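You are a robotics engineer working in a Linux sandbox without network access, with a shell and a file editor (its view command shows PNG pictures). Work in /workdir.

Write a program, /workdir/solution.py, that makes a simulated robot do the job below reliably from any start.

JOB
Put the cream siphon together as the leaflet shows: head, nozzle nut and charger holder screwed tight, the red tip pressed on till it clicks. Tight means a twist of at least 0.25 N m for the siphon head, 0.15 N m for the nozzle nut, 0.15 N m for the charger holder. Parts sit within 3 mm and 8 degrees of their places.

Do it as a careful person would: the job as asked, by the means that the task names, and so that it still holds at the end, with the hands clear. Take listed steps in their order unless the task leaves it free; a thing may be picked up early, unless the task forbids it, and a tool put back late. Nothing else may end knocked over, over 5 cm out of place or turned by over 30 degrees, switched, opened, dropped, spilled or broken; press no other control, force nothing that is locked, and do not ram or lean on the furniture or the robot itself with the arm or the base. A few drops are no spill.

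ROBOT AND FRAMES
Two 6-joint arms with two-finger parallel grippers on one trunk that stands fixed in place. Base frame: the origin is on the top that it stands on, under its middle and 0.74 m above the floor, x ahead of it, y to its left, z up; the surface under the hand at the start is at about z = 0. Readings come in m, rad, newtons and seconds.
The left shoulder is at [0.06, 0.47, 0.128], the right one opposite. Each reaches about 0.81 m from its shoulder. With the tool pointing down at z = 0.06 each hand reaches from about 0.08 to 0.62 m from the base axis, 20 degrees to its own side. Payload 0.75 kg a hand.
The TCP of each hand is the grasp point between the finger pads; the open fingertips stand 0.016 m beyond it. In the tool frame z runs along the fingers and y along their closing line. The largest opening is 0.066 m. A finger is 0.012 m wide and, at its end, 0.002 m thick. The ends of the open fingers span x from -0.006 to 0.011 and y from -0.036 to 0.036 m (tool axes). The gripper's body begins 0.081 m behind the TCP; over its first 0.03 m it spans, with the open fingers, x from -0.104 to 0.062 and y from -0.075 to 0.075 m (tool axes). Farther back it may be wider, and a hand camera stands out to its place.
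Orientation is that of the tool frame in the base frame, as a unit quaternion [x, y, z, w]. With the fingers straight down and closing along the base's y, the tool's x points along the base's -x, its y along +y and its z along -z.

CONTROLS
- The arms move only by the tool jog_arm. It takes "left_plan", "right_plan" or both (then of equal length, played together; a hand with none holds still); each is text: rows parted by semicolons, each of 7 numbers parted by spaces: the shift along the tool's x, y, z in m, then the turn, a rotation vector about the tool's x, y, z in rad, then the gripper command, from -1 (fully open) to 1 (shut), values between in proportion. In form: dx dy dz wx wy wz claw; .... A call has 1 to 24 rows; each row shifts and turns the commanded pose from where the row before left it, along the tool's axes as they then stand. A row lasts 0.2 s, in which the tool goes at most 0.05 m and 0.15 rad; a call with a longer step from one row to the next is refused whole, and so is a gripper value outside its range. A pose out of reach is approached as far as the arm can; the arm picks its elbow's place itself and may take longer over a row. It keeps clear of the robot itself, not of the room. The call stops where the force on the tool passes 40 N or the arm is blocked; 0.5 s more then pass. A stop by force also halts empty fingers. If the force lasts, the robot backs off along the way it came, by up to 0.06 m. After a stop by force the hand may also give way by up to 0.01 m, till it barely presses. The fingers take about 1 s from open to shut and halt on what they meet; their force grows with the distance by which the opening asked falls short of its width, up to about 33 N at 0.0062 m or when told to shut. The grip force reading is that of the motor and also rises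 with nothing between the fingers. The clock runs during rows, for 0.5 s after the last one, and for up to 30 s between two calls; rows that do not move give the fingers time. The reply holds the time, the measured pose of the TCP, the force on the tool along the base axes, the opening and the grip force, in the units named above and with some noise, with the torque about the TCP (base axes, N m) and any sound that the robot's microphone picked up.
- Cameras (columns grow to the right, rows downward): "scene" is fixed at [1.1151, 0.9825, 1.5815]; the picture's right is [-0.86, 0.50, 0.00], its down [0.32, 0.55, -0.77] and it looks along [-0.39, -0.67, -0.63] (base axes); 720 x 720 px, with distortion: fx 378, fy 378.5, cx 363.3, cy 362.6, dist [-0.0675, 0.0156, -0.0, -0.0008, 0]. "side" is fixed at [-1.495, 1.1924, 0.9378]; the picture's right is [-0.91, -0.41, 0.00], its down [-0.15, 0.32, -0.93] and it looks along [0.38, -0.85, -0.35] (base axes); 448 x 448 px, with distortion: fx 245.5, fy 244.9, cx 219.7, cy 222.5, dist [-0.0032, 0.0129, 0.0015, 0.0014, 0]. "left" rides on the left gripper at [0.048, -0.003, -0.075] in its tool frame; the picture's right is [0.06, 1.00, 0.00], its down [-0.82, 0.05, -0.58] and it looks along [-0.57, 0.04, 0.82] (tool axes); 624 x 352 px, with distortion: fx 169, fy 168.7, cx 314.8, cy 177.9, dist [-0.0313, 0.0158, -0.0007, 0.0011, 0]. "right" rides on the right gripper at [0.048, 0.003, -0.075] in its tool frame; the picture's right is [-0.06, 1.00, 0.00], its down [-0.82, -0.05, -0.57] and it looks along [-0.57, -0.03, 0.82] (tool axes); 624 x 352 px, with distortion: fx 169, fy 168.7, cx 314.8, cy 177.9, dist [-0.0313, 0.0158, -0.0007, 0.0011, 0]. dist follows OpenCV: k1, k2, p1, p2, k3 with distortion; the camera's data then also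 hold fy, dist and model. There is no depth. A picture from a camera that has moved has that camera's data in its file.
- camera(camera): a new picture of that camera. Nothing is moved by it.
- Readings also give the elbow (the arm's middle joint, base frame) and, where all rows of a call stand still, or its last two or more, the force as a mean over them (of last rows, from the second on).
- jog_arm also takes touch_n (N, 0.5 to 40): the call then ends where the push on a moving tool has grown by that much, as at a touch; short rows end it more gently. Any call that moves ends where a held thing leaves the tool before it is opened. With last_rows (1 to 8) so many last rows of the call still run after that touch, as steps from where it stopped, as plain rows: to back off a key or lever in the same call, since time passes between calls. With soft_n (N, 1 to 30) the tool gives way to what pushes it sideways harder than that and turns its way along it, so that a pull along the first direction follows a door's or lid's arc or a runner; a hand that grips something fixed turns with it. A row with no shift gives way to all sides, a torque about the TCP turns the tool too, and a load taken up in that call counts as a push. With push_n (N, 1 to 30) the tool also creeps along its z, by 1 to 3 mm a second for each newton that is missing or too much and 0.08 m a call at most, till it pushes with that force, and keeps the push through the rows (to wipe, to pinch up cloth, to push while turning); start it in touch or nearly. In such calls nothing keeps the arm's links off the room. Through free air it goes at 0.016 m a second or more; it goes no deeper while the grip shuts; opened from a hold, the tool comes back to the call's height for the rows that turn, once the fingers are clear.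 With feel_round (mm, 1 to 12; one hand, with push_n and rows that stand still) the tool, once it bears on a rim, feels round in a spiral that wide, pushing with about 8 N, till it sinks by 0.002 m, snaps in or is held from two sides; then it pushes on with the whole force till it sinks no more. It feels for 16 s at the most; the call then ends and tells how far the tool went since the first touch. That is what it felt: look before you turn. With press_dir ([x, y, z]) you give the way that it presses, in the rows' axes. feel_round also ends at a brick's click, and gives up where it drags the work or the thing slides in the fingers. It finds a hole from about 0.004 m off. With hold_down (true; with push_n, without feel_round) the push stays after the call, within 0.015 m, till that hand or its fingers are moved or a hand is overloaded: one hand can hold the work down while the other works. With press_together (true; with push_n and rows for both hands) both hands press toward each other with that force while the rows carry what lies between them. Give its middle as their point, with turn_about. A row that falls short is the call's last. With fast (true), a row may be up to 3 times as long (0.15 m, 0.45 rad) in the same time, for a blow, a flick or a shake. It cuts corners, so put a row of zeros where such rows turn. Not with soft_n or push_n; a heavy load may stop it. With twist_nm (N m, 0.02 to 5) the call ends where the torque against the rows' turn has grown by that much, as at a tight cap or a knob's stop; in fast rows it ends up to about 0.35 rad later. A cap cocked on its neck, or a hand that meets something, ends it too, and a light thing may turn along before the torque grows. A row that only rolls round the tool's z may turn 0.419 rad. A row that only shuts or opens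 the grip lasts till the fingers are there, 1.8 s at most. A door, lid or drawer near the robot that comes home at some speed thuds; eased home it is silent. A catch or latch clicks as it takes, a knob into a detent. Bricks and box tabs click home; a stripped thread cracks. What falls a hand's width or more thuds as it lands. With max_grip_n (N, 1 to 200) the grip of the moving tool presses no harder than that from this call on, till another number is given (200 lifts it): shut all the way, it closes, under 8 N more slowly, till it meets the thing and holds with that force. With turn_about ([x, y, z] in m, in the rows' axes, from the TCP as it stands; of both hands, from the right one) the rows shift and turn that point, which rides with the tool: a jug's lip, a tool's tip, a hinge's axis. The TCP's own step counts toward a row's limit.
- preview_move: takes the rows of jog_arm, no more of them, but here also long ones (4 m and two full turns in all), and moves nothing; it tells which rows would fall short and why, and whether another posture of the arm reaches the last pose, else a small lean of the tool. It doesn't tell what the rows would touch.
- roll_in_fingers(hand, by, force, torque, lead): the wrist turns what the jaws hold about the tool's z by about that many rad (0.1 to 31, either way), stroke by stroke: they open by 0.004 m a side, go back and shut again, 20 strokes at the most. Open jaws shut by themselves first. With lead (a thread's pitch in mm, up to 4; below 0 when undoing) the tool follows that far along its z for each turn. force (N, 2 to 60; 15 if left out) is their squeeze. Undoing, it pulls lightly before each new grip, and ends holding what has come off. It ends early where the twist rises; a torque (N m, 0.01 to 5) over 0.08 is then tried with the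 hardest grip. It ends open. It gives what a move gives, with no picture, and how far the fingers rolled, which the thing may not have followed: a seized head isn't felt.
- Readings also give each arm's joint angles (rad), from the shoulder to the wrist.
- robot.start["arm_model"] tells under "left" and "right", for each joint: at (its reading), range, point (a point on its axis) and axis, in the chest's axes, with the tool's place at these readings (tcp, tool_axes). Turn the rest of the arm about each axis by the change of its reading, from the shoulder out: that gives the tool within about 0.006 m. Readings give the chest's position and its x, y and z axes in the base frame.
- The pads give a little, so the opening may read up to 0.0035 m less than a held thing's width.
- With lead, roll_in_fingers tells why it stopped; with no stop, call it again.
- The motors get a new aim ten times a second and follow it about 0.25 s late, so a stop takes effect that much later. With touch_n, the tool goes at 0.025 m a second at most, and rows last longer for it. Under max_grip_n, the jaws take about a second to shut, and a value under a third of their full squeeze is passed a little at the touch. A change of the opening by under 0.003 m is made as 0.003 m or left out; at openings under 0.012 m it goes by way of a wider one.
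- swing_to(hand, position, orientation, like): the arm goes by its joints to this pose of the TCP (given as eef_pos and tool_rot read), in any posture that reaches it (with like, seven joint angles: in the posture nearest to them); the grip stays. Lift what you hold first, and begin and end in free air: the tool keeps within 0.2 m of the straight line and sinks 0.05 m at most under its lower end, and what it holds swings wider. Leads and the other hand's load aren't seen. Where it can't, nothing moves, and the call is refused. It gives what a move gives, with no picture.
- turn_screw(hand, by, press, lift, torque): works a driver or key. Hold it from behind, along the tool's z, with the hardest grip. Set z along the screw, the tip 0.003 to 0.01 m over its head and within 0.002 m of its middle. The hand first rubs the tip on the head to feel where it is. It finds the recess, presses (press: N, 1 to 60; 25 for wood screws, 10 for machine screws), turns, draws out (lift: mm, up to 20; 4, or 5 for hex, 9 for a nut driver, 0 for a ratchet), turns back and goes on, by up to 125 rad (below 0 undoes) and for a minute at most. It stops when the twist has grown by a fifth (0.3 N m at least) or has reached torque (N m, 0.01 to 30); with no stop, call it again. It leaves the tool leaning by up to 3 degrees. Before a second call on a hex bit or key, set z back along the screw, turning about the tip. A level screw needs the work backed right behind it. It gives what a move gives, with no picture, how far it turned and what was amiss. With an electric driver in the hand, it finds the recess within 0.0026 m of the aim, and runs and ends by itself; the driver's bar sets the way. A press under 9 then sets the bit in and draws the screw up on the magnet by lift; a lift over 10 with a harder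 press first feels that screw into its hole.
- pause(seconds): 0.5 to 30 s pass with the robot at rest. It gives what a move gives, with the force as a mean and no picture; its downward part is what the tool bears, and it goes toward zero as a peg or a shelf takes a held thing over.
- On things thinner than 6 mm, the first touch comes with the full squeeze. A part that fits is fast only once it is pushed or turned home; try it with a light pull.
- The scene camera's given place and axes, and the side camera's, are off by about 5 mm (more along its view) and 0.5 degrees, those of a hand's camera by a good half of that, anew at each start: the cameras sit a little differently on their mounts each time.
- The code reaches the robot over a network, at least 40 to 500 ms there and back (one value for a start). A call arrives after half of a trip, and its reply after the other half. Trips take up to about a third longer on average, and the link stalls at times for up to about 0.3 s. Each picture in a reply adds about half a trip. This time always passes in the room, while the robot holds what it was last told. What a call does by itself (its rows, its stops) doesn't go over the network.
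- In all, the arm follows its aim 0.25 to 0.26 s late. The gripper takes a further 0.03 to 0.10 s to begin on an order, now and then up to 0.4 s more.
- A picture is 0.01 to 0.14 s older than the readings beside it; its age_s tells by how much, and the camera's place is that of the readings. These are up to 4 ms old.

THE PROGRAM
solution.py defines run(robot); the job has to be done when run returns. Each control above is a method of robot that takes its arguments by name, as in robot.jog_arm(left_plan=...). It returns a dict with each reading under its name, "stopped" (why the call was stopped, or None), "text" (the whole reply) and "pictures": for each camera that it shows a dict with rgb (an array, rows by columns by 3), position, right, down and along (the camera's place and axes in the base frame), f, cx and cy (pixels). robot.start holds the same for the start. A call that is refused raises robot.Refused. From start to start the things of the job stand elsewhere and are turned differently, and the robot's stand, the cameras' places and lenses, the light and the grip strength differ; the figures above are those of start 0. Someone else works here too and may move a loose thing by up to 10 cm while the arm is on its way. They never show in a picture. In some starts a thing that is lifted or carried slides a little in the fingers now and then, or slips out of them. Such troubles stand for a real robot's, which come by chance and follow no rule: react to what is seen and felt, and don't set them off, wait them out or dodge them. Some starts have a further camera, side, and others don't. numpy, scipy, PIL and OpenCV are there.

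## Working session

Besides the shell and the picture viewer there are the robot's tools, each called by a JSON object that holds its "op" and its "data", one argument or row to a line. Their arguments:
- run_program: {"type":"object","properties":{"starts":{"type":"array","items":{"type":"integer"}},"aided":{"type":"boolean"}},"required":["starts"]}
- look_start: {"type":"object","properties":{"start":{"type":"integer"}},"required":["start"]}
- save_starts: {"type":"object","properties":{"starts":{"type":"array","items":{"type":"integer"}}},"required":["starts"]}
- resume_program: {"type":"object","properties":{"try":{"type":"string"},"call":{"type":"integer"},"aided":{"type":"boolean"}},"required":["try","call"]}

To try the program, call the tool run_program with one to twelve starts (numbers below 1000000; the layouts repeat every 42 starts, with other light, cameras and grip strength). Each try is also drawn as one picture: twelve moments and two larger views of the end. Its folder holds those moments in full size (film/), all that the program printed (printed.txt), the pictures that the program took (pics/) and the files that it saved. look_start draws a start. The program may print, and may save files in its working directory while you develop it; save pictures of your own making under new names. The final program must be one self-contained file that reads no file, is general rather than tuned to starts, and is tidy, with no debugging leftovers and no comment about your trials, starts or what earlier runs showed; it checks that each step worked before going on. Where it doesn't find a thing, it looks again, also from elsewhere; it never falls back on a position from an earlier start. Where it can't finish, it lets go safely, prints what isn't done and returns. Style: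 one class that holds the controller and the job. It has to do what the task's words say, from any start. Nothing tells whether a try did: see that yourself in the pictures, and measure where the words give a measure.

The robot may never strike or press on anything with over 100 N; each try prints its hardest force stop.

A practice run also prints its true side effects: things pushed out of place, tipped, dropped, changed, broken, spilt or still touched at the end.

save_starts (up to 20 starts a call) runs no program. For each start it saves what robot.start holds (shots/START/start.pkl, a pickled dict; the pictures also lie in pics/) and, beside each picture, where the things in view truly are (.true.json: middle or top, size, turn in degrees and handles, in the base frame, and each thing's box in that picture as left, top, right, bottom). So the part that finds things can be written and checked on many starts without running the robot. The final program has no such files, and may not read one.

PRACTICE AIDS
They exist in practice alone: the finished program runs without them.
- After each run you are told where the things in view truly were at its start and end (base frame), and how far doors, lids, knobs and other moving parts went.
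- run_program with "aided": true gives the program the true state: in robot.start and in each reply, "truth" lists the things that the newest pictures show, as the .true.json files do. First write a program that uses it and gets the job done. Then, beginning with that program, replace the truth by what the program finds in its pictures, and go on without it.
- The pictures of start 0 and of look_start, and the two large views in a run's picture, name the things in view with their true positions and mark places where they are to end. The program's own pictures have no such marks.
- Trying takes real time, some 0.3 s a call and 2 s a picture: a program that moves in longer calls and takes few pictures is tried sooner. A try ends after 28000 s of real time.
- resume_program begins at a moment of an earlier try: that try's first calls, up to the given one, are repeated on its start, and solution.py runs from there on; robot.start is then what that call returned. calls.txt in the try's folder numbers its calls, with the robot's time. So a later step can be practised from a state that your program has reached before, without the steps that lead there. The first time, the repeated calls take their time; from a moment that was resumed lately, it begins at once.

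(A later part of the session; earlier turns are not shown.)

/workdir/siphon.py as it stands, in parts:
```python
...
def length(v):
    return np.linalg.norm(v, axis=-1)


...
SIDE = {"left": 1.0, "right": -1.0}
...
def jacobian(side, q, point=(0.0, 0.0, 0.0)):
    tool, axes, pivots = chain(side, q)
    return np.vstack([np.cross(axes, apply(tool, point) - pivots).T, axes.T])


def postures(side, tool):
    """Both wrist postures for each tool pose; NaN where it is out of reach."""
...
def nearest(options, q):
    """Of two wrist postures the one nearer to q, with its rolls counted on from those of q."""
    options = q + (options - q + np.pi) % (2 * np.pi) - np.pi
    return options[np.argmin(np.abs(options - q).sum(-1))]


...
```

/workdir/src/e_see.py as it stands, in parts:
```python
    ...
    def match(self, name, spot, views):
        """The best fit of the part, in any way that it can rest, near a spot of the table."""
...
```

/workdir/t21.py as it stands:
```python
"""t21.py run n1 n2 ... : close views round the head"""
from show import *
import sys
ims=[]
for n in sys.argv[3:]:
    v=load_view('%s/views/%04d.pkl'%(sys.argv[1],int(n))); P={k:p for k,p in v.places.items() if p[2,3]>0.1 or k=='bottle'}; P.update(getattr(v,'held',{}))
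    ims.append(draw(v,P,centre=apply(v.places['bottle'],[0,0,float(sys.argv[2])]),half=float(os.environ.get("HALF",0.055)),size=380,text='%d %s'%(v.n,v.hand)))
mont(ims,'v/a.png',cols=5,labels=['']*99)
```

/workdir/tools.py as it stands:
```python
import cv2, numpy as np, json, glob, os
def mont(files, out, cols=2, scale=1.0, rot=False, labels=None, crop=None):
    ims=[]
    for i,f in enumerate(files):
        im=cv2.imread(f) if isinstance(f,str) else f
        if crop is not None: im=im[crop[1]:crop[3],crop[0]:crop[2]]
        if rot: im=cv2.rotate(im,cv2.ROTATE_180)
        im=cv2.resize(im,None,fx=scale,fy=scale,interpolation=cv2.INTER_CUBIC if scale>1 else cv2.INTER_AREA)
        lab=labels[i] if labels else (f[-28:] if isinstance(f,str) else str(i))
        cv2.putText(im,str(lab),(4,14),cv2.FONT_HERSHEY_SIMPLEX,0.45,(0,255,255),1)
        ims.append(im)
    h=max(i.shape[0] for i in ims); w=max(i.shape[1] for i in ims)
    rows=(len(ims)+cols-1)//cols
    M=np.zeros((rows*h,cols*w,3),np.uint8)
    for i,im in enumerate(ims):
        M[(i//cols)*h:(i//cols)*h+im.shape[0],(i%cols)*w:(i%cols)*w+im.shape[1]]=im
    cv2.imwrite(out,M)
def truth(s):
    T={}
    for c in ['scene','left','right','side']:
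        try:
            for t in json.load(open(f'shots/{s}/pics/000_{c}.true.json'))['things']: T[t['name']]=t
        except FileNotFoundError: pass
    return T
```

```bash
cd /workdir && HALF=0.036 python t21.py runs/024_start9 0.19 274 275 279 280 282 283 291 292 299 300 305 306 324 325
```

```text
(no output)
```

View /workdir/v/a.png

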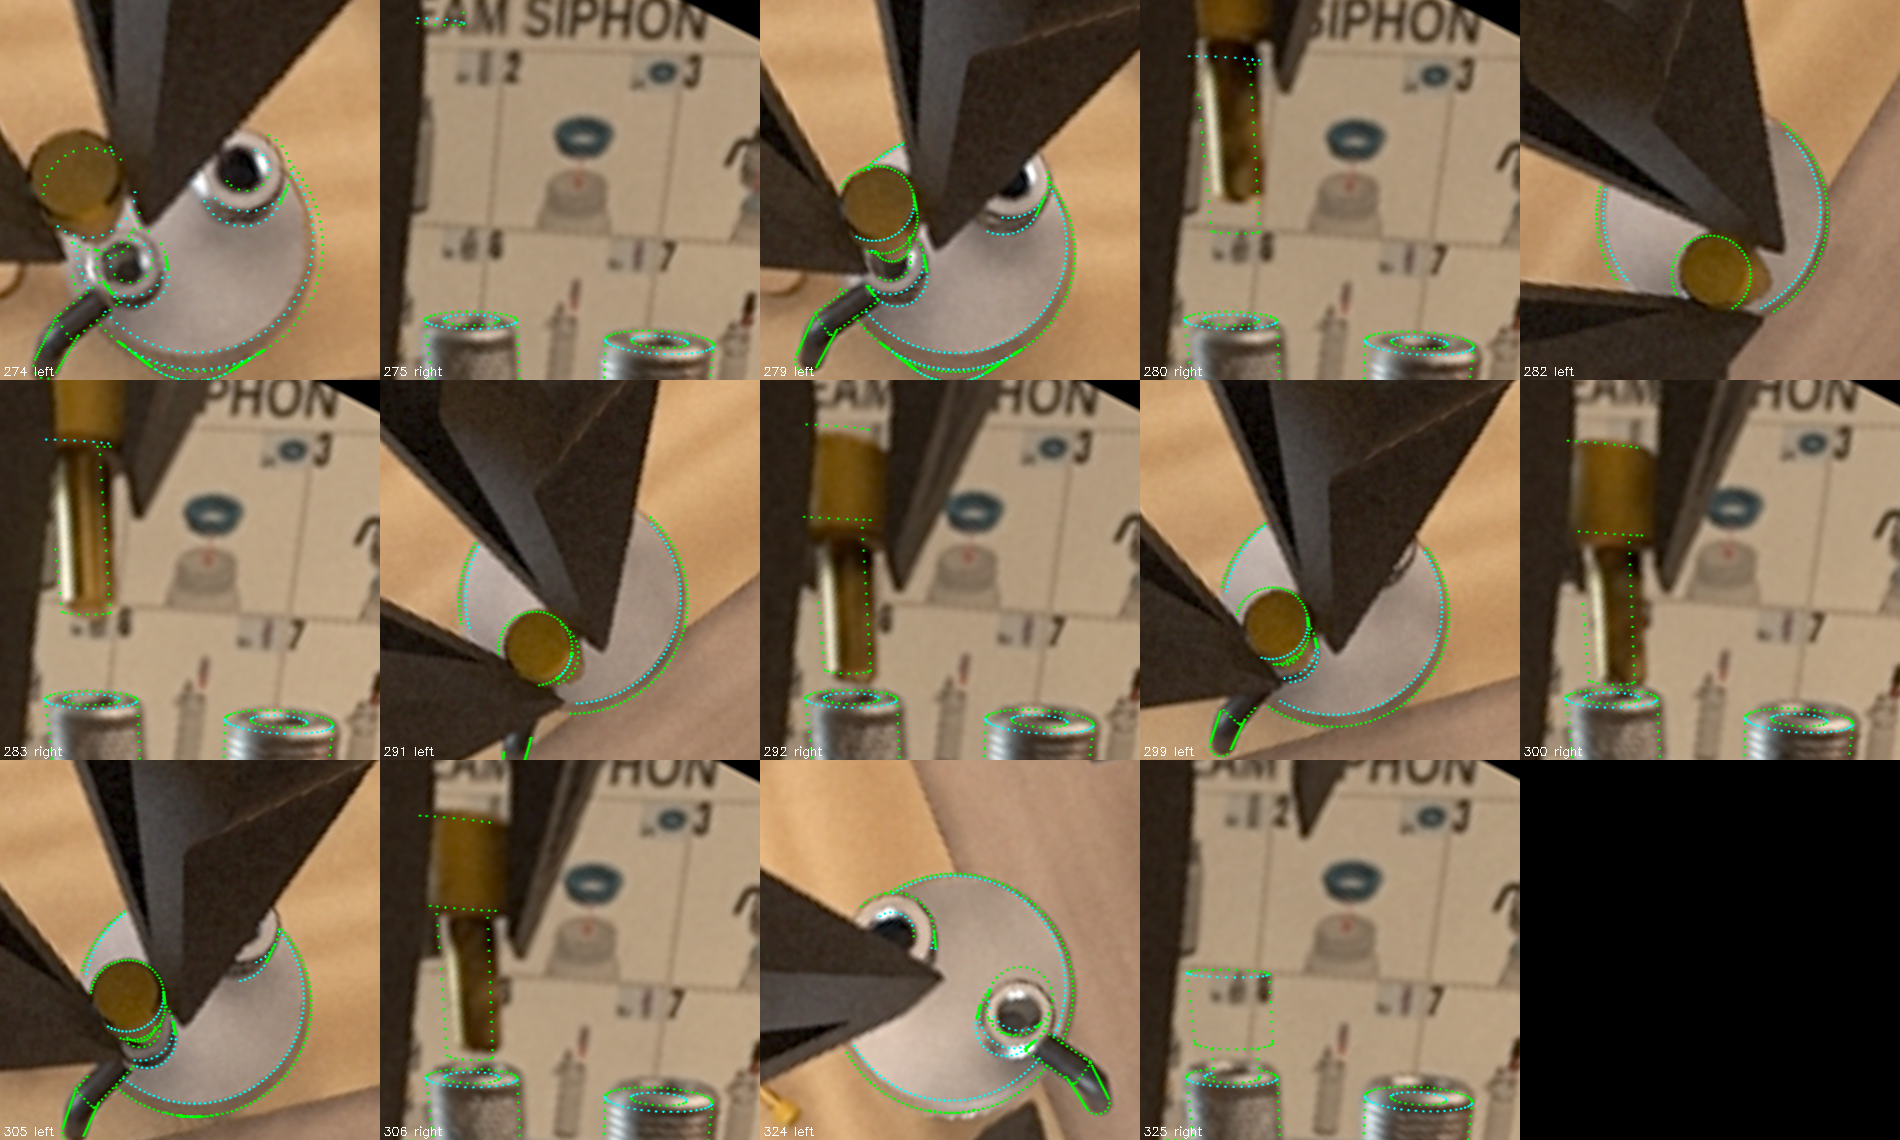

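```bash
cd /workdir && cat > seg.sh <<'EOF'
#!/bin/bash
# seg.sh run from to [width]: log lines between two call numbers
awk -v a=$2 -v b=$3 '{n=substr($1,2)+0} n>=a && n<=b' runs/$1/log.txt | grep -v "${SKIP:-settle}" | sed -E 's/ cpu[0-9]+\]/]/; s/([0-9]\.[0-9]{2})[0-9]{2}([] ])/\1\2/g; s/  +/ /g' | cut -c1-${4:-190}
EOF
chmod +x seg.sh; echo "--- 7"; ./seg.sh 024_start7 296 356; echo "--- 8"; ./seg.sh 024_start8 380 441
```

```text
--- 7
[296 570s] fit piston 0.58 [-1.16 2.67 2.35] top 0.65 [ 1.074 -1.71 0.354] eye [ 2.87 -0.48 0.75] 
[296 570s] offset [ 6.33 2.56 26.15] [-0.01 -0.01]
[298 575s] lowered 10 True [-0.85 -0.23 11.20]
[300 575s] fit piston 0.65 [-0.16 0.39 -0.18] top 0.62 [ 0.26 -0.07 -0.37] eye [ 3.19 -0.62 0.46] 
[300 575s] offset [-1.49 -1.48 10.90] [-0.07 0.14]
[302 580s] lowered 3 True [ 0.29 -0.24 2.44]
[304 580s] fit piston 0.69 [ 0.13 -0.20 -0.14] top 0.59 [ 0.08 -0.66 -0.37] eye [ 3.02 -1.33 -0.05] first
[304 580s] offset [1.058 0.27 2.71] [ 0.01 -0.02 ]
[310 589s] lowered 3 True [0.18 0.27 1.50]
[312 589s] fit piston 0.72 [ 0.47 -0.798 -1.80] top 0.59 [-0.04 0.03 0.05] eye [ 3.10 -1.27 0.12] 
[312 589s] offset [ 1.44 1.23 -0.15] [ 0.09 -0.16]
[320 601s] lowered 3 False [-0.11 0.16 2.66]
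[322 601s] fit piston 0.69 [-0.262 0.533 0.042] top 0.60 [-0.37 0.33 0.25] eye [ 2.877 -0.93 0.53] first
[322 601s] offset [0.09 0.558 2.32] [ 0.03 -0.09]
[330 612s] lowered 3 False [0.77 0.13 4.09]
[332 612s] fit piston 0.63 [ 0.56 -0.95 1.16] top 0.60 [-0.01 0.12 0.245 ] eye [ 2.68 -0.80 0.62] first
[332 612s] offset [-1.09 -2.01 5.22] [-0.04 0.06]
[340 624s] lowered 3 False [ 0.31 -0.47 3.40]
[341 626s] sink [ 0.138 0.901 -0.52] 0 9.897 [-1.9, 10.1, -2.2]
[342 626s] sink [ 0.174 0.55 -0.66] 2.78 9.897 [-0.9, -0.2, 4.3]
[343 628s] sink [-1.31 -2.40 -2.05] 3.692 9.897 [1.2, -6.2, 10.5]
[344 629s] sink [-0.82 -2.28 -2.497 ] 6.036 9.897 [3.3, -9.4, 10.7]
[345 630s] sink [ 0.841 0.69 -8.19] 0.48 9.897 [2.8, -8.6, 10.4]
[346 631s] sink [ 1.65 -0.27 -8.42] 3.146 9.897 [2.4, -5.5, 9.7]
[347 632s] sink [ 0.62 -1.22 -8.646 ] 5.813 9.897 [1.3, -3.9, 7.7]
[348 633s] sink [-0.51 -1.05 -9.08] 8.155 9.897 [1.7, -0.3, 8.6]
[349 634s] sink [-1.12 0.33 -9.72] 10.19 9.897 [1.4, -0.4, 8.1]
[350 635s] sunk 9.725
[351 636s] SOUND heard: thud, thud
[352 638s] SOUND heard: thud
[354 638s] fit piston 0.667 [ -1.699 2.30 -10.88] top 0.63 [ 1.54 0.42 -0.49] eye [ 3.33 -1.66 0.34] 
[354 638s] inspect piston 0.667 [ 0.43 2.69 -10.38] 0.04349
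[354 638s] truth ('piston', [0.394, -0.553, 0.005], -21.0, 81, [-0.003, 0.014]) ('bottle', [0.204, -0.163, 0.08], 107.0, 0, [0.01, 0.15])
[354 638s] TROUBLE the piston does not sit right
--- 8
[384 522s] fit head 0.53 [ 2.28 -2.73 -0.45] top 0.70 [ 1.83 -2.30 -0.57] eye [-0.82 -0.06 0.51] 
[384 522s] inspect head 0.53 [ 0.03 -0.62 0.12] 0.01983
[384 522s] truth ('head', [0.248, 0.094, 0.161], -121.0, 0, [0.138, 0.184]) ('bottle', [0.243, 0.086, 0.08], -44.0, 0, [0.01, 0.15])
[385 527s] DONE head ('head', [0.248, 0.094, 0.161], -121.0, 0, [0.138, 0.184]) ('bottle', [0.243, 0.086, 0.08], -44.0, 0, [0.01, 0.15])
[385 527s] CHECKPOINT before_piston 385
[389 536s] match piston [0.20 0.02 0. ] [(0.68, 1.0), (0.41, -0.1), (0.44, 0.0)]
[389 536s] grasp piston right cost 1.963 tilt 0.68 [ 0.98 0.45 1.68 0.88 0.98 -1.71]
[394 549s] refit piston 0.64 [-3.15 3.49 0.90]
[396 550s] refit piston 0.63 [-1.479 1.40 -1.40]
[398 554s] width piston 0.0111
[399 555s] bring 0.68 [ 1.2 0.4 1.1 0.14 1. -0.13]
[404 563s] fit piston 0.61 [-2.02 -6.77 3.28] top 0.61 [-0.39 1.44 -0.29] eye [-0.69 0.70 -0.36] 
[404 563s] offset [-11.18 -2.88 38.14] [ 0.01 -0.017 ]
[412 573s] lowered 10 True [-0.13 -1.583 10.27]
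[414 573s] fit piston 0.68 [-0.47 -1.24 0.35] top 0.61 [-0.20 -0.72 0.45] eye [-0.772 0.11 -0.05] 
[414 573s] offset [ 0.89 -0.99 10.28] [-0.03 -0.13]
[415 576s] STOPPED jog_arm stopped in row 6 (right hand): the force on the tool passed its limit at 40 N (the readings are from after the stop) (hand on the other arm); the commanded pose is
[415 576s] TROUBLE the right arm was stopped on its way
[429 605s] refit built 0.663 [ 1.144 -1.45 -0.24] 0.0186
[433 612s] refit built 0.619 [-0.62 0.05 0.04] -0.005743
[437 628s] SOUND heard: thud
[441 636s] fit piston 0.348 [-1.25 6.885 -6.96] top 0.20 [ 0.43 -2.31 -4.92] eye [-5.00 -0.69 -5.679 ] 
[441 636s] TROUBLE the bottle is not where it stood
```

```bash
cd /workdir && cat t26.py; sed -n '400,440p' runs/024_start8/calls.txt | cut -c1-100; ls runs/024_start8/film; python - <<'EOF'
from show import *
C=pickle.load(open('runs/024_start8/calls.pkl','rb'))
for n,name,k,r,aims,qs in C:
    if 399<=n<=440 and name!='camera':
        h='left' if 'left_plan' in k or k.get('hand')=='left' else 'right'
        print(n,name,h,len(k.get(h+'_plan','').split(';')),'q',qs[h][0].round(2),'pos',np.round(r[h+'_eef_pos'],3),'F',r[h+'_ft_force'],r[h+'_grip_width'],r.get('heard'))
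EOF
```

```text
from harness import *
import sys
c=pickle.load(open(sys.argv[1]+'/calls.pkl','rb')); h=sys.argv[2]; o=OTHER[h]; np.set_printoptions(precision=2)
p0=None
for n,name,k,r,aims,_ in c:
    if int(sys.argv[3])<=n<=int(sys.argv[4]) and h+'_eef_pos' in r:
        p=np.array(r[h+'_eef_pos']); po=np.array(r[o+'_eef_pos'])
        if p0 is None: p0=p; o0=po
        print(n,'q6 %.2f'%r[h+'_joint angles'][6],(p-p0)*1000,'w %.1f'%(1000*r[h+'_grip_width']),r[h+'_grip_force'],r[h+'_ft_force'],r[h+'_moment'][2],'|',(po-o0)*1000,r[o+'_moment'][2])
400 560.4 s jog_arm
401 563.2 s jog_arm
402 563.2 s camera
403 563.3 s camera
404 563.4 s camera
405 566.0 s jog_arm
406 567.0 s jog_arm
407 568.0 s jog_arm
408 568.9 s jog_arm
409 569.9 s jog_arm
410 570.9 s jog_arm
411 571.8 s jog_arm
412 572.8 s jog_arm
413 572.8 s camera
414 572.9 s camera
415 575.5 s jog_arm
416 578.3 s jog_arm
417 579.5 s jog_arm
418 580.3 s swing_to
419 585.0 s jog_arm
420 586.6 s jog_arm
421 587.5 s jog_arm
422 588.5 s jog_arm
423 590.5 s jog_arm
424 591.3 s swing_to
425 596.2 s jog_arm
426 600.0 s jog_arm
427 600.1 s camera
428 605.0 s jog_arm
429 605.1 s camera
430 608.0 s jog_arm
431 608.1 s camera
432 611.9 s jog_arm
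433 612.0 s camera
434 617.8 s jog_arm
435 621.9 s jog_arm
436 624.5 s jog_arm
437 628.5 s swing_to
438 628.5 s camera
439 632.3 s jog_arm
440 635.7 s jog_arm
00_0s.png
01_48s.png
02_110s.png
03_177s.png
04_273s.png
05_424s.png
06_689s.png
07_854s.png
08_1054s.png
09_1298s.png
10_1603s.png
11_1959s.png
399 jog_arm right 6 q [ 1.04  0.48  1.63  0.88  0.96 -1.64] pos [0.201 0.021 0.064] F [-0.4, 0.2, -4.9] 0.0111 None
400 jog_arm right 22 q [ 1.2   0.39  1.1   0.13  1.02 -0.13] pos [0.252 0.084 0.25 ] F [-3.7, -9.0, -3.4] 0.0111 None
401 jog_arm left 11 q [ 1.11 -0.3   2.03  0.    0.79  0.46] pos [0.23  0.128 0.222] F [0.0, -0.2, 3.0] 0.066 None
405 jog_arm right 8 q [ 1.2   0.43  1.1   0.12  0.98 -0.12] pos [0.257 0.095 0.23 ] F [-3.1, -13.0, -0.8] 0.0111 None
406 jog_arm right 2 q [ 1.2   0.43  1.1   0.11  0.96 -0.12] pos [0.258 0.096 0.229] F [2.3, -2.5, 8.0] 0.0111 None
407 jog_arm right 2 q [ 1.2   0.43  1.11  0.11  0.96 -0.11] pos [0.259 0.096 0.227] F [2.4, -3.4, 9.4] 0.0111 None
408 jog_arm right 2 q [ 1.2   0.43  1.11  0.11  0.96 -0.11] pos [0.258 0.095 0.226] F [3.1, -4.4, 9.2] 0.0111 None
409 jog_arm right 2 q [ 1.2   0.43  1.11  0.11  0.96 -0.11] pos [0.258 0.094 0.225] F [3.7, -3.9, 11.5] 0.0111 None
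410 jog_arm right 2 q [ 1.21  0.43  1.12  0.11  0.95 -0.11] pos [0.258 0.095 0.223] F [4.3, -3.1, 13.7] 0.0111 None
411 jog_arm right 2 q [ 1.21  0.43  1.12  0.1   0.95 -0.11] pos [0.258 0.094 0.222] F [4.2, -8.3, 7.2] 0.0111 None
412 jog_arm right 2 q [ 1.21  0.43  1.12  0.11  0.96 -0.11] pos [0.257 0.095 0.222] F [2.8, -15.4, 3.3] 0.0111 None
415 jog_arm right 6 q [ 1.2   0.53  0.89  0.08  1.22 -0.07] pos [0.264 0.091 0.229] F [1.7, 3.0, 1.3] 0.0111 None
416 jog_arm left 11 q [ 0.21 -0.63  1.96  0.07  1.87 -0.14] pos [0.204 0.425 0.278] F [0.4, -0.6, -4.9] 0.066 None
417 jog_arm right 3 q [ 1.2   0.54  0.83  0.08  1.26 -0.07] pos [0.264 0.092 0.24 ] F [-5.0, -12.0, -6.6] 0.0111 None
418 swing_to right 1 q [ 1.2   0.55  0.83  0.08  1.26 -0.07] pos [0.264 0.092 0.237] F [0.4, 1.4, 2.2] 0.0111 None
419 jog_arm right 21 q [ 1.04  0.49  1.62  0.87  0.96 -1.64] pos [0.2   0.02  0.062] F [1.7, 0.5, 3.4] 0.0111 None
420 jog_arm right 5 q [ 1.04  0.53  1.65  0.92  0.91 -1.71] pos [0.202 0.022 0.038] F [2.4, 1.1, 2.8] 0.0111 None
421 jog_arm right 2 q [ 1.04  0.53  1.65  0.92  0.9  -1.71] pos [0.202 0.022 0.036] F [0.8, 0.5, 3.1] 0.0111 None
422 jog_arm right 1 q [ 1.04  0.53  1.65  0.92  0.9  -1.71] pos [0.202 0.023 0.036] F [1.4, 2.0, 1.4] 0.023 None
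423 jog_arm right 7 q [ 0.99  0.46  1.67  0.89  0.97 -1.7 ] pos [0.218 0.003 0.063] F [4.0, 6.7, -2.2] 0.023 None
424 swing_to right 1 q [ 0.99  0.46  1.67  0.88  0.97 -1.7 ] pos [0.218 0.001 0.061] F [-2.2, -1.8, 1.6] 0.023 None
425 jog_arm right 22 q [ 0.26 -0.55  1.91  0.03  1.81 -0.01] pos [ 0.234 -0.417  0.278] F [4.6, 1.4, 2.6] 0.023 None
426 jog_arm left 16 q [ 0.86  0.11  1.89  0.14  1.13 -1.45] pos [0.282 0.175 0.098] F [-3.6, 5.5, -0.3] 0.066 None
428 jog_arm left 21 q [ 1.37  0.48  1.13 -0.21  2.05  0.8 ] pos [0.173 0.093 0.185] F [-2.4, 8.9, -2.6] 0.066 None
430 jog_arm left 6 q [1.24 0.37 1.35 0.01 1.78 1.01] pos [0.184 0.101 0.154] F [3.5, -9.7, 2.7] 0.066 None
432 jog_arm left 16 q [1.13 0.23 1.52 0.1  1.19 2.64] pos [0.243 0.044 0.162] F [4.5, -7.5, 2.1] 0.066 None
434 jog_arm left 18 q [ 0.9  -0.23  1.89 -0.05  0.1   1.09] pos [0.364 0.093 0.369] F [3.5, -5.0, 3.3] 0.066 None
435 jog_arm left 18 q [ 0.95 -0.13  2.23 -2.75  0.57  1.76] pos [0.37  0.109 0.28 ] F [0.7, -1.0, 2.6] 0.066 None
436 jog_arm left 17 q [ 1.02 -0.04  2.44 -3.07  0.95  0.89] pos [0.306 0.096 0.234] F [0.9, -1.2, 2.7] 0.066 None
437 swing_to left 1 q [ 0.93  0.03  2.55 -0.31 -1.21 -2.74] pos [0.264 0.103 0.208] F [-0.3, -1.3, 2.8] 0.066 thud
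439 jog_arm left 15 q [ 0.97 -0.14  1.9  -0.25  0.01 -2.36] pos [0.349 0.052 0.339] F [-2.4, 5.1, -3.0] 0.066 None
440 jog_arm left 14 q [ 0.93  0.42  1.24  0.12  1.58 -1.98] pos [0.316 0.09  0.155] F [-6.3, 7.6, -3.3] 0.066 None
```

```bash
cd /workdir && echo "--- 11"; ./seg.sh 024_start11 80 170 | grep -v "match\|found"; echo "--- 14"; ./seg.sh 024_start14 84 170 | grep -v "lowered\|offset"
```

```text
--- 11
[80 183s] DONE bottle ('bottle', [0.163, -0.072, 0.08], 68.0, 0, [0.01, 0.15])
[80 183s] CHECKPOINT before_gasket 80
[85 196s] grasp gasket left cost 2.229 tilt 0.28 [ 1.17 0.11 2.01 -0.13 1.26 2.92]
[88 202s] refit gasket 0.63 [-1.49 0.416 0.00]
[90 204s] refit gasket 0.66 [ 0.09 -0.07 -0.06]
[93 211s] width gasket 0.0078
[94 213s] bring 1.213 [ 1.41 0.5 0.96 0.04 1.39 -0.28]
[101 231s] fit gasket 0.69 [ 0.67 -0.88 2.04] top 0.64 [ 1.16 -0.55 -1.01] eye [ 0.79 -1.01 -1.637 ] 
[101 231s] offset [ 0.19 0.67 26.68] [ 0.00 -0.04]
[102 235s] lowered 10 True [-1.32 -0.83 9.87]
[104 235s] fit gasket 0.63 [ 0.01 -0.15 -0.07] top 0.64 [-0.16 -0.25 -0.36] eye [ 0.758 -1.51 -1.94] first
[104 235s] offset [-1.01 -0.74 9.966 ] [-0.00 0.00]
[110 245s] lowered 3 True [-0.04 -0.09 2.10]
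[112 245s] fit gasket 0.61 [-0.00 0.04 0.18] top 0.63 [ 0.00 -0.011 -0.03] eye [ 0.899 -1.72 -1.66] first
[112 245s] offset [ 0.01 -0.18 2.12] [-0.01 0.00]
[113 248s] sink [-1.54 -0.675 2.62] 3.737 6.714 [-1.1, 5.6, -1.2]
[114 249s] sink [-0.229 -0.40 2.72] 6.9 6.714 [-1.1, 5.5, -0.2]
[115 250s] sunk -2.729
[118 252s] fit gasket 0.65 [-0.08 -0.27 -0.81] top 0.63 [-0.10 0.21 0.37] eye [ 0.73 -1.39 -1.53] first
[118 252s] offset [-0.18 -0.40 12.32] [0.02 0.02]
[123 260s] lowered 3 True [0.01 0.17 3.32]
[125 260s] fit gasket 0.65 [-0.11 0.10 0.09] top 0.62 [ 0.19 -0.08 -0.23] eye [ 0.61 -0.95 -1.61] first
[125 260s] offset [-0.06 0.57 3.52] [-0.005 -0.00]
[126 263s] lowered 3 True [-0.18 0.23 3.75]
[128 263s] fit gasket 0.65 [0.01 0.01 0.02] top 0.61 [-0.02 0.07 0.00] eye [ 0.65 -0.88 -1.64] first
[128 263s] offset [0.04 0.32 3.539 ] [-0.006 -0.00]
[129 266s] sink [-1.17 -0.49 -1.31] 0 6.631 [2.0, -12.0, 2.6]
[130 267s] sink [-1.30 -0.36 -1.37] 2.916 6.631 [-0.1, -11.3, 3.9]
[131 269s] sink [-1.14 -0.29 -1.20] 6.172 6.631 [-1.5, 2.4, 3.6]
[132 270s] sink [-1.05 -0.28 -1.19] 9.174 6.631 [-2.3, 5.3, 2.3]
[133 271s] sunk 1.2
[137 275s] fit gasket 0.46 [-1.49 -0.38 3.76] top 0.57 [-0.13 -0.87 5.15] eye [-0.014 -1.22 3.53] first
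[137 275s] inspect gasket 0.46 [-1.398 0.37 -1.38] 0.08925
[137 275s] truth ('gasket', [0.162, -0.073, 0.154], 172.0, 1, [0.148, 0.16]) ('bottle', [0.163, -0.072, 0.08], 68.0, 0, [0.01, 0.15])
[137 275s] TROUBLE the gasket does not sit right
[146 302s] refit built 0.59 [-0.01 1.81 -1.31] 1.598e-15
[151 318s] fit gasket 0.73 [-1.30 -0.653 4.438 ] top 0.64 [-0.40 -0.37 -1.76] eye [ 0.47 -0.93 1.09] 
[151 318s] inspect gasket 0.73 [-0.87 -0.35 6.20] 0.01075
[151 318s] truth ('gasket', [0.162, -0.073, 0.154], 172.0, 1, [0.148, 0.16]) ('bottle', [0.163, -0.072, 0.08], 68.0, 0, [0.01, 0.15])
[151 318s] grasp gasket right cost 1.885 tilt -0.04 [ 1.36 0.19 1.38 0.02 1.54 -2.2 ]
[155 328s] refit gasket 0.73 [-0.10 -0.32 -1.07]
[157 331s] refit gasket 0.79 [-0.06 -0.03 -0.07]
[160 337s] width gasket 0.0075
[161 340s] bring 0.828 [ 1.35 0.21 1.37 0.01 1.52 -1.87]
[167 352s] fit gasket 0.56 [-0.23 0.08 1.02] top 0.30 [-1.46 0.59 2.88] eye [-2.049 2.04 0.58] first
[167 352s] TROUBLE the bottle is not where it stood
--- 14
[85 181s] match gasket [0.16 0.28 0. ] [(0.7, 1.0), (0.54, 1.0), (0.35, -1.0)]
[85 181s] grasp gasket left cost 2.36 tilt 0.44 [ 0.82 0.01 2.2 0.18 1.32 -2.92]
[88 187s] refit gasket 0.56 [-1.28 -0.56 0.13]
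[90 189s] refit gasket 0.56 [-0.39 -0.27 -0.16]
[96 199s] width gasket 0.0083
[97 201s] bring 1.222 [ 1.32 0.49 1. 0.05 1.16 -0.02]
[103 214s] fit gasket 0.59 [-0.09 0.97 1.242 ] top 0.55 [-0.87 -0.93 -0.63] eye [ 0.51 -2.23 -0.897 ] first
[107 218s] fit gasket 0.59 [-0.19 -0.41 -0.78] top 0.56 [ 0.40 -0.23 -0.41] eye [ 0.85 -2.39 -1.41] first
[112 224s] fit gasket 0.58 [-0.01 0.46 0.39] top 0.58 [-0.212 0.39 0.55] eye [ 0.67 -2.03 -0.76] first
[113 227s] sink [ 0.93 -0.31 2.37] 0.26 8.245 [-1.2, 1.3, 1.3]
[114 228s] sink [0.80 0.517 1.68] 2.229 8.245 [-1.0, 2.6, -0.5]
[115 229s] sink [-0.22 0.47 -1.19] 0.90 8.245 [-0.7, 3.4, 0.1]
[116 230s] sink [-0.98 -2.897 -1.28] 3.778 8.245 [1.0, -5.7, 9.7]
[117 231s] sink [-0.63 -1.69 -1.36] 6.661 8.245 [0.7, -6.7, 10.1]
[118 232s] sink [-0.34 -0.79 -1.70] 9.149 8.245 [0.7, -6.5, 10.4]
[119 234s] sunk 1.702
[123 237s] fit gasket 0.61 [-0.67 -0.66 6.09] top 0.54 [-0.18 -0.84 -0.06] eye [ 0.98 -2.98 -0.42] 
[123 237s] inspect gasket 0.61 [-0.39 0.34 6.15] 0.02987
[123 237s] truth ('gasket', [0.219, -0.096, 0.154], -124.0, 2, [0.147, 0.16]) ('bottle', [0.22, -0.095, 0.08], 25.0, 0, [0.01, 0.15])
[123 237s] TROUBLE the gasket does not sit right
[131 261s] refit built 0.63 [0.92 2.19 0.06] -3.45e-15
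[135 272s] fit gasket 0.68 [-0.60 0.15 5.91] top 0.60 [-0.12 0.63 -2.063 ] eye [-0.57 0.53 0.26] 
[135 272s] inspect gasket 0.68 [-0.61 -0.294 7.98] 0.03808
[135 272s] truth ('gasket', [0.219, -0.096, 0.154], -124.0, 2, [0.147, 0.16]) ('bottle', [0.22, -0.095, 0.08], 25.0, 0, [0.01, 0.15])
[135 272s] grasp gasket right cost 1.687 tilt -0.04 [ 1.22 0.14 1.45 -0.07 1.58 2.73]
[138 278s] refit gasket 0.73 [ 0.57 -1.04 -0.53]
[140 280s] refit gasket 0.71 [ 0.023 -0.09 0.12]
[144 288s] width gasket 0.0073
[145 290s] bring 1.046 [ 1.18 0.11 1.53 -0.05 1.52 1.99]
[151 300s] fit gasket 0.60 [ 0.59 -0.085 0.88] top 0.65 [ 0.48 -1.64 1.52] eye [ 3.82 3.165 -2.73] first
[155 306s] fit gasket 0.57 [-0.11 0.01 -0.36] top 0.63 [ 0.34 0.16 -0.67] eye [ 4.29 3.40 -3.19] first
[166 319s] fit gasket 0.60 [-0.00 0.00 0.22] top 0.61 [ 0.02 -0.14 0.35] eye [ 4.44 3.54 -2.53] first
[170 323s] fit gasket 0.59 [ 0.04 -0.01 -0.11] top 0.61 [ 0.085 -0.03 -0.124 ] eye [ 4.551 3.48 -2.78] first
```

```bash
cd /workdir && HALF=0.04 python t21.py runs/024_start11 0.14 127 128 136 137 148 151 155 157 166 167
```

```text
(no output)
```

View /workdir/v/a.png

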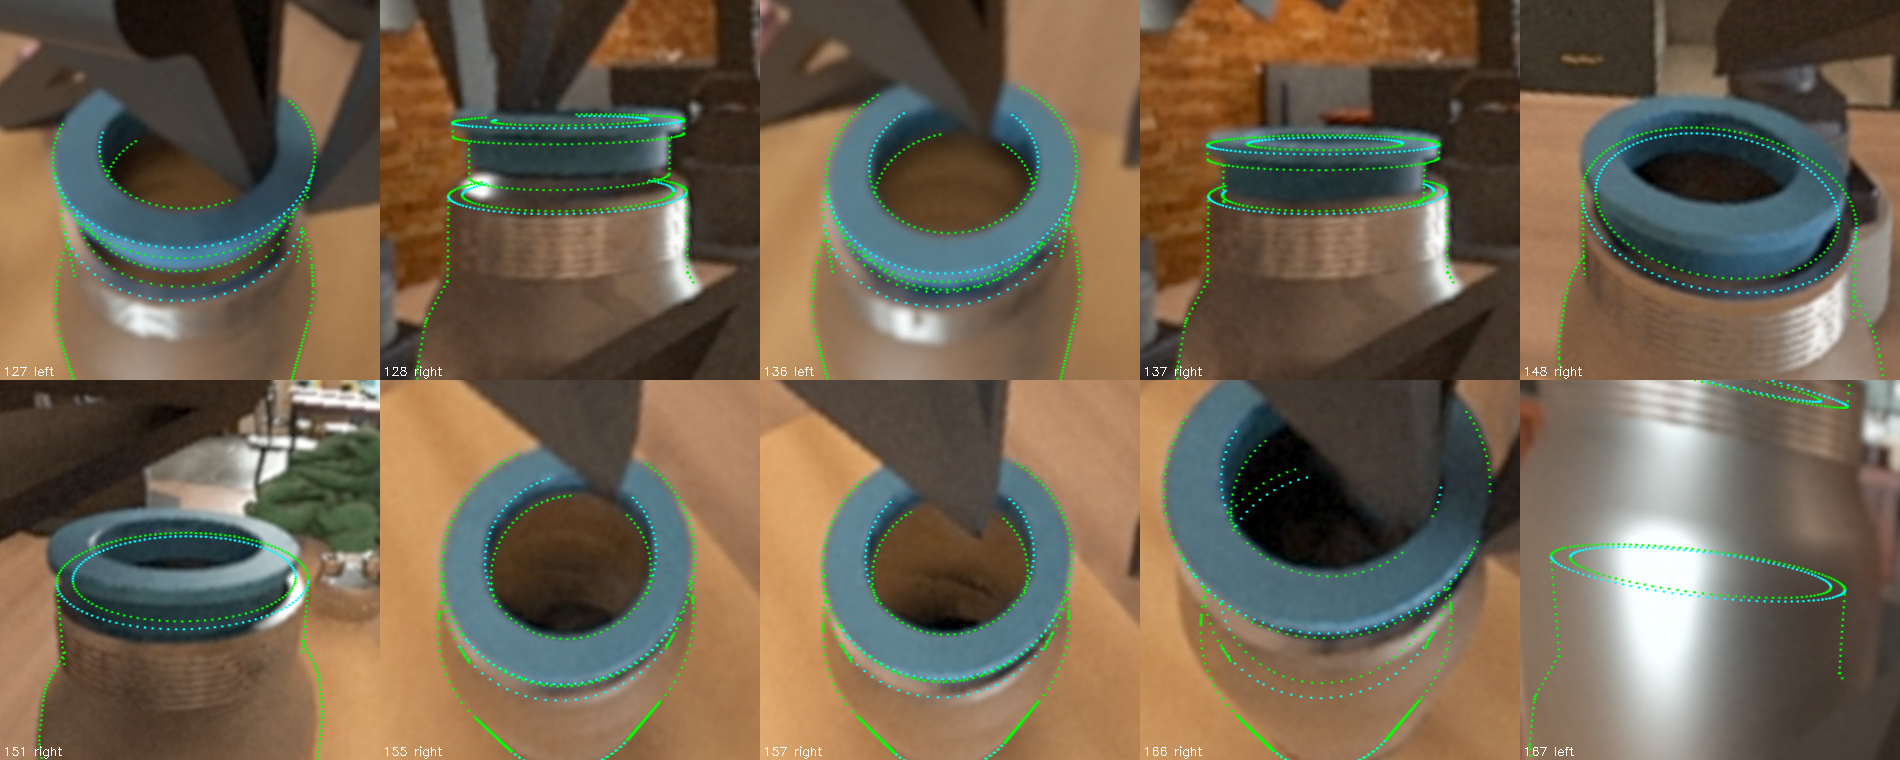

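```bash
cd /workdir && cat > t29.py <<'EOF'
"""t29.py part runs...: sinks in short"""
import sys,re,glob
part=sys.argv[1]
for pat in sys.argv[2:]:
  for run in sorted(glob.glob('runs/%s*'%pat),key=lambda r:(r[5:8],int(r.split('start')[1]))):
    L=open(run+'/log.txt').read().split('\n'); on=False; cur=[]
    for l in L:
        if 'CHECKPOINT' in l: on='before_'+part in l
        if not on: continue
        if '  sink' in l:
            a=[float(x) for x in re.findall(r'-?\d+\.?\d*(?:e-?\d+)?',l.split('sink')[1])]; cur.append('%.1f,%.1f,%.1f(%d)'%(a[0],a[1],a[2],a[-1]))
        if 'sunk' in l: print(run[5:].replace('start',''),l.split()[0],' '.join(cur[:9])); cur=[]
        if "truth ('"+part in l:
            a=re.findall(r"\], (-?[\d.]+), (\d+), (\[.*?\])",l); print('      ->',a)
EOF
python t29.py gasket 022 024
```

```text
022_1 [119 -2.2,-1.1,1.2(0) -0.7,0.9,0.7(0) 2.4,-0.4,1.5(3)
022_1 [145 0.7,-0.1,3.8(2) -1.0,0.9,-1.6(3) -0.9,-0.2,-2.3(3) 0.2,-0.7,-4.4(3) 1.3,-1.4,-4.7(9)
      -> [('32.0', '0', '[0.132, 0.143]'), ('-127.0', '0', '[0.0, 0.14]')]
022_2 [116 -0.0,0.4,-3.5(1) 0.1,0.3,-4.1(2) 0.0,0.3,-5.4(2)
      -> [('-58.0', '0', '[0.142, 0.153]'), ('13.0', '0', '[0.01, 0.15]')]
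022_3 [135 0.3,-0.1,0.5(1) -0.3,0.1,-2.2(1) -0.3,0.6,-4.9(2)
      -> [('-118.0', '0', '[0.142, 0.153]'), ('27.0', '0', '[0.01, 0.15]')]
022_4 [123 1.6,-1.3,2.7(0) 0.5,-0.9,0.9(-3) -0.0,-0.8,-1.3(7) -0.1,-0.6,-1.3(8) -0.4,-1.0,-1.3(8)
022_4 [141 -0.1,0.0,-1.3(1) -0.8,-0.8,-1.5(1) -1.3,-0.7,-1.6(3) -1.2,-0.6,-1.7(3)
022_4 [154 -0.9,-1.3,1.8(0) 0.2,0.3,-0.7(1) -0.2,-1.3,-0.7(8) -0.3,-0.5,-0.9(0) -0.4,-0.6,-1.0(5)
022_4 [176 -0.4,0.1,1.4(0) -0.6,0.0,-0.9(0) -0.3,-0.6,-1.5(4) -0.5,-2.3,-1.3(10) -0.4,-1.7,-1.5(12)
022_4 [195 0.6,-0.9,-1.1(-1) 0.2,-2.2,-0.9(11) 0.6,-1.3,-1.3(13) -0.8,0.3,-1.0(4)
      -> [('-107.0', '0', '[0.01, 0.021]'), ('-94.0', '0', '[0.01, 0.15]')]
022_4 [266 -0.1,0.4,-1.0(2) 0.2,0.2,-3.6(3) 0.2,-0.1,-4.6(3)
      -> [('-146.0', '0', '[0.142, 0.153]'), ('-94.0', '0', '[0.01, 0.15]')]
024_1 [125 -0.2,0.6,2.3(-3) -0.2,0.1,1.7(0) -0.5,-0.4,-2.0(-3) 0.3,-0.6,-1.7(2) 1.3,-0.6,-3.9(8) 1.1,0.1,-3.8(10)
      -> [('25.0', '0', '[0.132, 0.143]'), ('-127.0', '0', '[0.0, 0.14]')]
024_5 [136 -0.2,1.3,2.5(-3) -0.8,0.4,-1.1(0) 1.0,-0.1,-2.8(4) -0.0,0.2,-3.2(9) -0.3,0.3,-3.5(8)
      -> [('-94.0', '5', '[0.144, 0.161]'), ('-148.0', '0', '[0.01, 0.15]')]
024_6 [141 0.2,2.1,2.3(1) -0.7,0.1,-2.0(3) -0.0,-0.8,-4.8(3)
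      -> [('79.0', '0', '[0.142, 0.153]'), ('-74.0', '0', '[0.01, 0.15]')]
024_7 [128 -0.1,-0.5,0.8(1) 0.1,-0.9,-1.8(8) -0.8,1.5,-2.1(13) -1.0,1.6,-2.2(17)
      -> [('116.0', '0', '[0.142, 0.153]'), ('104.0', '0', '[0.01, 0.15]')]
024_8 [145 0.3,-0.1,0.5(1) -0.8,-0.0,-1.7(1) -0.3,0.2,-2.2(6) -0.2,0.1,-3.0(5) 0.1,0.1,-4.8(10)
      -> [('-147.0', '1', '[0.145, 0.158]'), ('-47.0', '0', '[0.01, 0.15]')]
024_9 [115 -1.2,-0.2,-1.0(-3) -0.7,-0.3,-2.7(0) -0.2,0.5,-4.7(3)
      -> [('25.0', '0', '[0.142, 0.153]'), ('-157.0', '0', '[0.01, 0.15]')]
024_10 [119 0.7,-1.0,0.7(2) 0.5,0.3,-1.8(3) 0.1,0.6,-5.3(3)
      -> [('101.0', '0', '[0.142, 0.153]'), ('-75.0', '0', '[0.01, 0.15]')]
024_11 [115 -1.5,-0.7,2.6(-1) -0.2,-0.4,2.7(0)
024_11 [133 -1.2,-0.5,-1.3(2) -1.3,-0.4,-1.4(3) -1.1,-0.3,-1.2(3) -1.1,-0.3,-1.2(2)
      -> [('172.0', '1', '[0.148, 0.16]'), ('68.0', '0', '[0.01, 0.15]')]
      -> [('172.0', '1', '[0.148, 0.16]'), ('68.0', '0', '[0.01, 0.15]')]
      -> [('173.0', '20', '[0.139, 0.165]'), ('48.0', '0', '[0.01, 0.15]')]
      -> [('173.0', '20', '[0.139, 0.165]'), ('48.0', '0', '[0.01, 0.15]')]
      -> [('173.0', '20', '[0.139, 0.165]'), ('48.0', '0', '[0.01, 0.15]')]
      -> [('173.0', '20', '[0.139, 0.165]'), ('48.0', '0', '[0.01, 0.15]')]
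      -> [('173.0', '20', '[0.139, 0.165]'), ('48.0', '0', '[0.01, 0.15]')]
024_12 [123 0.9,1.2,0.7(2) 0.1,0.8,-0.9(3) -0.3,-0.1,-3.0(8) 1.5,0.5,-3.1(19) 1.2,0.5,-3.2(21)
      -> [('29.0', '0', '[0.142, 0.153]'), ('-157.0', '0', '[0.01, 0.15]')]
024_13 [193 -0.1,0.2,-1.5(1) -0.0,-0.3,-5.1(2)
      -> [('170.0', '0', '[0.142, 0.153]'), ('-66.0', '0', '[0.01, 0.15]')]
024_14 [119 0.9,-0.3,2.4(1) 0.8,0.5,1.7(0) -0.2,0.5,-1.2(0) -1.0,-2.9,-1.3(9) -0.6,-1.7,-1.4(10) -0.3,-0.8,-1.7(10)
      -> [('-124.0', '2', '[0.147, 0.16]'), ('25.0', '0', '[0.01, 0.15]')]
      -> [('-124.0', '2', '[0.147, 0.16]'), ('25.0', '0', '[0.01, 0.15]')]
024_14 [176 0.8,-0.2,-0.4(2) 0.4,-0.2,-2.8(1) -0.7,0.7,-3.9(7) -0.5,0.4,-4.1(16) -0.5,0.5,-4.0(15)
      -> [('-111.0', '0', '[0.142, 0.153]'), ('24.0', '0', '[0.01, 0.15]')]
024_15 [131 0.6,0.8,1.8(1) 0.3,-0.0,-0.8(3) 0.1,-0.1,-3.6(3) 0.4,0.6,-6.0(12)
      -> [('157.0', '0', '[0.142, 0.153]'), ('63.0', '0', '[0.01, 0.15]')]
```

```bash
cd /workdir && cat > t30.py <<'EOF'
"""joint errors in free sink steps"""
from harness import *
import glob,re,sys
np.set_printoptions(precision=1,linewidth=220)
rows=[]
for run in sorted(glob.glob('runs/024_start*')+glob.glob('runs/022_start*')):
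    C={c[0]:c for c in pickle.load(open(run+'/calls.pkl','rb'))}
    k=0
    for l in open(run+'/log.txt'):
        if '  sink' not in l: k=0; continue
        n=int(re.match(r'\[(\d+)',l)[1]); a=[float(x) for x in re.findall(r'-?\d+\.?\d*(?:e-?\d+)?',l.split('sink')[1])]
        k+=1
        if a[2]<0.3: continue
        h='left' if 'left_plan' in C[n][2] else 'right'; s=SIDE[h]
        q0,q1=C[n-1][5][h][0],C[n][5][h][0]
        a0,a1=nearest(postures(s,C[n][4][h]),q0),nearest(postures(s,C[n+1][4][h]),q0)
        want=(a1-a0)-(C[n][5][h][1]-C[n-1][5][h][1])
        J=jacobian(s,q0,(0,0,0.02))[:2]; e=(q1-q0)-want
        rows.append((k,e,length((J*e).T),want,a1-a0,q1-q0,a0-q0,a1-q1,length(J@e)))
for k in (1,2):
    R=[r for r in rows if min(r[0],2)==k]; print('step',k,len(R),'rms joint err mrad',1000*np.sqrt(np.mean([r[1]**2 for r in R],0)),'lateral by joint mm',1000*np.sqrt(np.mean([r[2]**2 for r in R],0)),'total',1000*np.sqrt(np.mean([r[8]**2 for r in R])))
for r in rows[:26]: print(r[0],'want',r[3]*1000,'cmd',r[4]*1000,'got',r[5]*1000,'lag',r[7]*1000)
EOF
python t30.py
```

```text
step 1 86 rms joint err mrad [1.8 4.  4.3 3.7 4.7 4.1] lateral by joint mm [0.9 0.4 0.9 0.6 0.9 0. ] total 1.0005118701513014
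step 2 103 rms joint err mrad [1.3 3.9 4.1 3.5 4.9 3. ] lateral by joint mm [0.7 0.2 0.9 0.6 0.9 0. ] total 1.0080965677518137
1 want [  0.4  -1.8  13.3   1.1 -12.3   1.3] cmd [  0.4 -16.2  25.3   3.1 -14.3   3.3] got [ 0.1 -0.2  7.4  0.  -3.6  2. ] lag [  0.2 -28.5  25.7  14.2 -26.   -2.5]
2 want [  0.5  -0.6  12.4  -0.1 -16.    1.9] cmd [  0.5  -5.8  12.4  -0.9 -16.    1.9] got [  1.   -1.4  22.6   0.3 -29.6   0. ] lag [ -0.3 -33.   15.5  13.1 -12.4  -0.6]
3 want [-1.1  2.8  4.1  0.8 -3.1 -1. ] cmd [-4.1 25.4  4.1  1.5 -3.1 -3. ] got [-0.9 -0.3  1.7  1.7 -5.1 -3. ] lag [ -3.5  -7.2  18.   12.9 -10.4  -0.6]
4 want [-0.5  3.1  2.7  0.2  1.7 -0.7] cmd [-0.5  5.   2.7  0.2  3.7 -0.7] got [ 0.  -1.8  3.8  0.  -3.4  0. ] lag [-4.  -0.4 16.9 13.  -3.2 -1.3]
5 want [-0.6  4.9 -0.9  0.3  4.9 -1. ] cmd [-0.6  4.9 -8.   0.3  4.9 -1. ] got [ 0.1  0.5 -1.   0.   3.   3. ] lag [-4.7  3.9  9.9 13.3 -1.3 -5.4]
6 want [-0.2  4.6  0.4 -1.4  1.7 -0.2] cmd [-0.2  4.6  3.6 -3.4  1.7 -0.2] got [ 0.1 -0.3  0.4  1.   1.5 -5. ] lag [-5.   8.9 13.1  8.9 -1.1 -0.6]
7 want [-1.   4.8  0.7  0.2 -0.7 -1.1] cmd [-1.   4.8  4.5  1.6 -2.7 -1.1] got [ 0.1 -0.4  0.4  0.   2.5 -2. ] lag [-6.1 14.  17.2 10.4 -6.3  0.4]
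8 want [-1.4  5.2  0.7  1.2 -3.8 -1.4] cmd [-1.4  5.2  0.7  1.8 -3.8 -1.4] got [-0.1  0.2  0.1 -0.  -3.   0. ] lag [-7.4 19.  17.9 12.3 -7.1 -1.1]
1 want [-4.4  3.7  2.2 14.   0.7 -5.7] cmd [-7.4 33.3  2.2 16.   2.7 -7.7] got [-0.7 -0.9  2.6 12.   7.7 -1.1] lag [ -3.7 -13.4  -0.4   2.8  -9.1  -2.6]
2 want [ -3.8   4.9   2.8   2.5 -10.5  -5.8] cmd [ -3.8   5.5   2.8   2.5 -12.5  -5.8] got [-4.7  1.5 -0.5  2.1 -2.2 -5. ] lag [ -2.7  -9.3   2.9   3.2 -19.4  -3.4]
3 want [ 1.1  3.6  4.6  0.1 -9.8 -0.2] cmd [ 4.1  3.6  4.6  0.1 -9.8 -0.2] got [ -0.1   0.4   2.1   2.  -19.1  -2. ] lag [  1.5  -6.1   5.4   1.4 -10.1  -1.6]
1 want [-0.4  3.   4.4  1.3 -5.2 -1.2] cmd [-3.4 11.6 16.4  1.3 -7.2 -1.2] got [-0.2  0.9  1.  -0.3 -5.1 -1.4] lag [ -1.5 -10.8   9.6   0.9  -7.1   2.5]
1 want [  0.    0.6  10.5  -4.6 -13.6   4.4] cmd [  0.    5.1  10.6  -6.6 -15.6   4.4] got [ 0.2  0.   2.4 -0.1 -9.5  0.4] lag [  1.8 -38.7   5.6  -7.3 -11.2   7.3]
1 want [ -0.3   8.3   0.8   8.3  -5.9 -10.3] cmd [ -2.3   8.3   7.5   8.3  -7.9 -10.3] got [ -0.5   5.2   0.3   9.   -2.1 -17.9] lag [-1.6 -1.8 -3.2 10.7 -8.6 -2. ]
1 want [  0.6   4.3   3.2  -0.2 -10.6  -0.8] cmd [  0.6  24.4   3.2  -0.2 -10.6  -0.8] got [ 0.4  0.2  4.3 -3.8 -8.9  0. ] lag [ 4.1  1.2  0.1  3.6 -3.4 -0.2]
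2 want [ 0.2  5.   3.1  3.6 -6.7 -1.3] cmd [ 0.2  5.   3.1  5.6 -6.7 -1.3] got [-0.1  1.1 -0.6  2.  -3.9  0. ] lag [ 4.3  5.1  3.8  7.2 -6.2 -1.5]
3 want [ 0.2  4.   4.8  1.7 -4.1 -0.6] cmd [ 0.2  4.   4.8  1.7 -4.1 -0.6] got [ 2.2  1.9  5.4  3.1 -7.7  0. ] lag [ 2.4  7.2  3.1  5.8 -2.7 -2.1]
4 want [-1.9  3.4  5.4 -1.4 -3.7 -2.2] cmd [-4.9  3.4  5.4 -3.4 -3.7 -2.2] got [-1.1  2.3  5.1  0.4 -6.7 -3. ] lag [-1.4  8.3  3.5  2.   0.3 -1.3]
5 want [-0.7  2.6  6.5 -1.9 -4.5 -1. ] cmd [-0.7  2.6  6.5 -1.9 -4.5 -1. ] got [0. 0. 0. 0. 0. 0.] lag [-2.1 10.9 10.   0.1 -4.2 -2.3]
6 want [-0.7  2.6  6.5 -1.9 -4.5 -1. ] cmd [-0.7  2.6  6.5 -1.9 -4.5 -1. ] got [ 0.2 -0.   0.1  0.1  0.1  0. ] lag [-2.9 13.6 16.4 -1.9 -8.8 -3.3]
1 want [ 0.4  5.  -0.1 -0.9  1.1  0.6] cmd [ 0.4 33.2 -1.1 -0.9  3.1  0.6] got [ 1.2 -0.7  2.8 -1.8  1.4  0.5] lag [ -0.9   8.1 -11.4   7.2   8.8   1.6]
1 want [-3.6  6.   0.3  7.4 -0.2 -3.9] cmd [-3.6  7.7  2.9  7.4 -2.2 -3.9] got [-0.5  0.7  1.5  4.8 -6.7 -0.4] lag [-4.3  2.1 -6.   4.3  1.2 -2.4]
1 want [-0.4  7.   0.1  2.   1.  -0.3] cmd [-0.4 27.9  0.7  2.   3.  -0.3] got [-0.1  3.1 -1.6  4.9 -4.5 -0. ] lag [ 1.   1.5 -8.3 -0.9  2.2 -0.3]
1 want [ -1.2   8.3   7.3   0.3 -17.7   1.4] cmd [ -1.2  24.1   7.3   2.3 -17.7   1.4] got [ -3.6  -0.5   9.8  -3.2 -18.6   5.1] lag [-2.2  3.8 -3.3 -1.5 -5.8  2.8]
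1 want [ -0.6  10.9   4.1  11.7 -21.9 -13.6] cmd [ -3.6  10.9   8.7  11.7 -23.9 -13.6] got [ -2.1   6.9   0.3  -1.  -14.3  -2.3] lag [ -3.4  -1.4   2.6   6.3 -13.1  -4.6]
1 want [-2.2  3.2  5.5  2.  -9.2 -2.3] cmd [-2.2 28.7  5.5  2.  -9.2 -2.3] got [  0.   -0.3   4.9  -0.  -11.6   0. ] lag [ -5.1 -10.8  12.1   9.   -5.7  -8.4]
```

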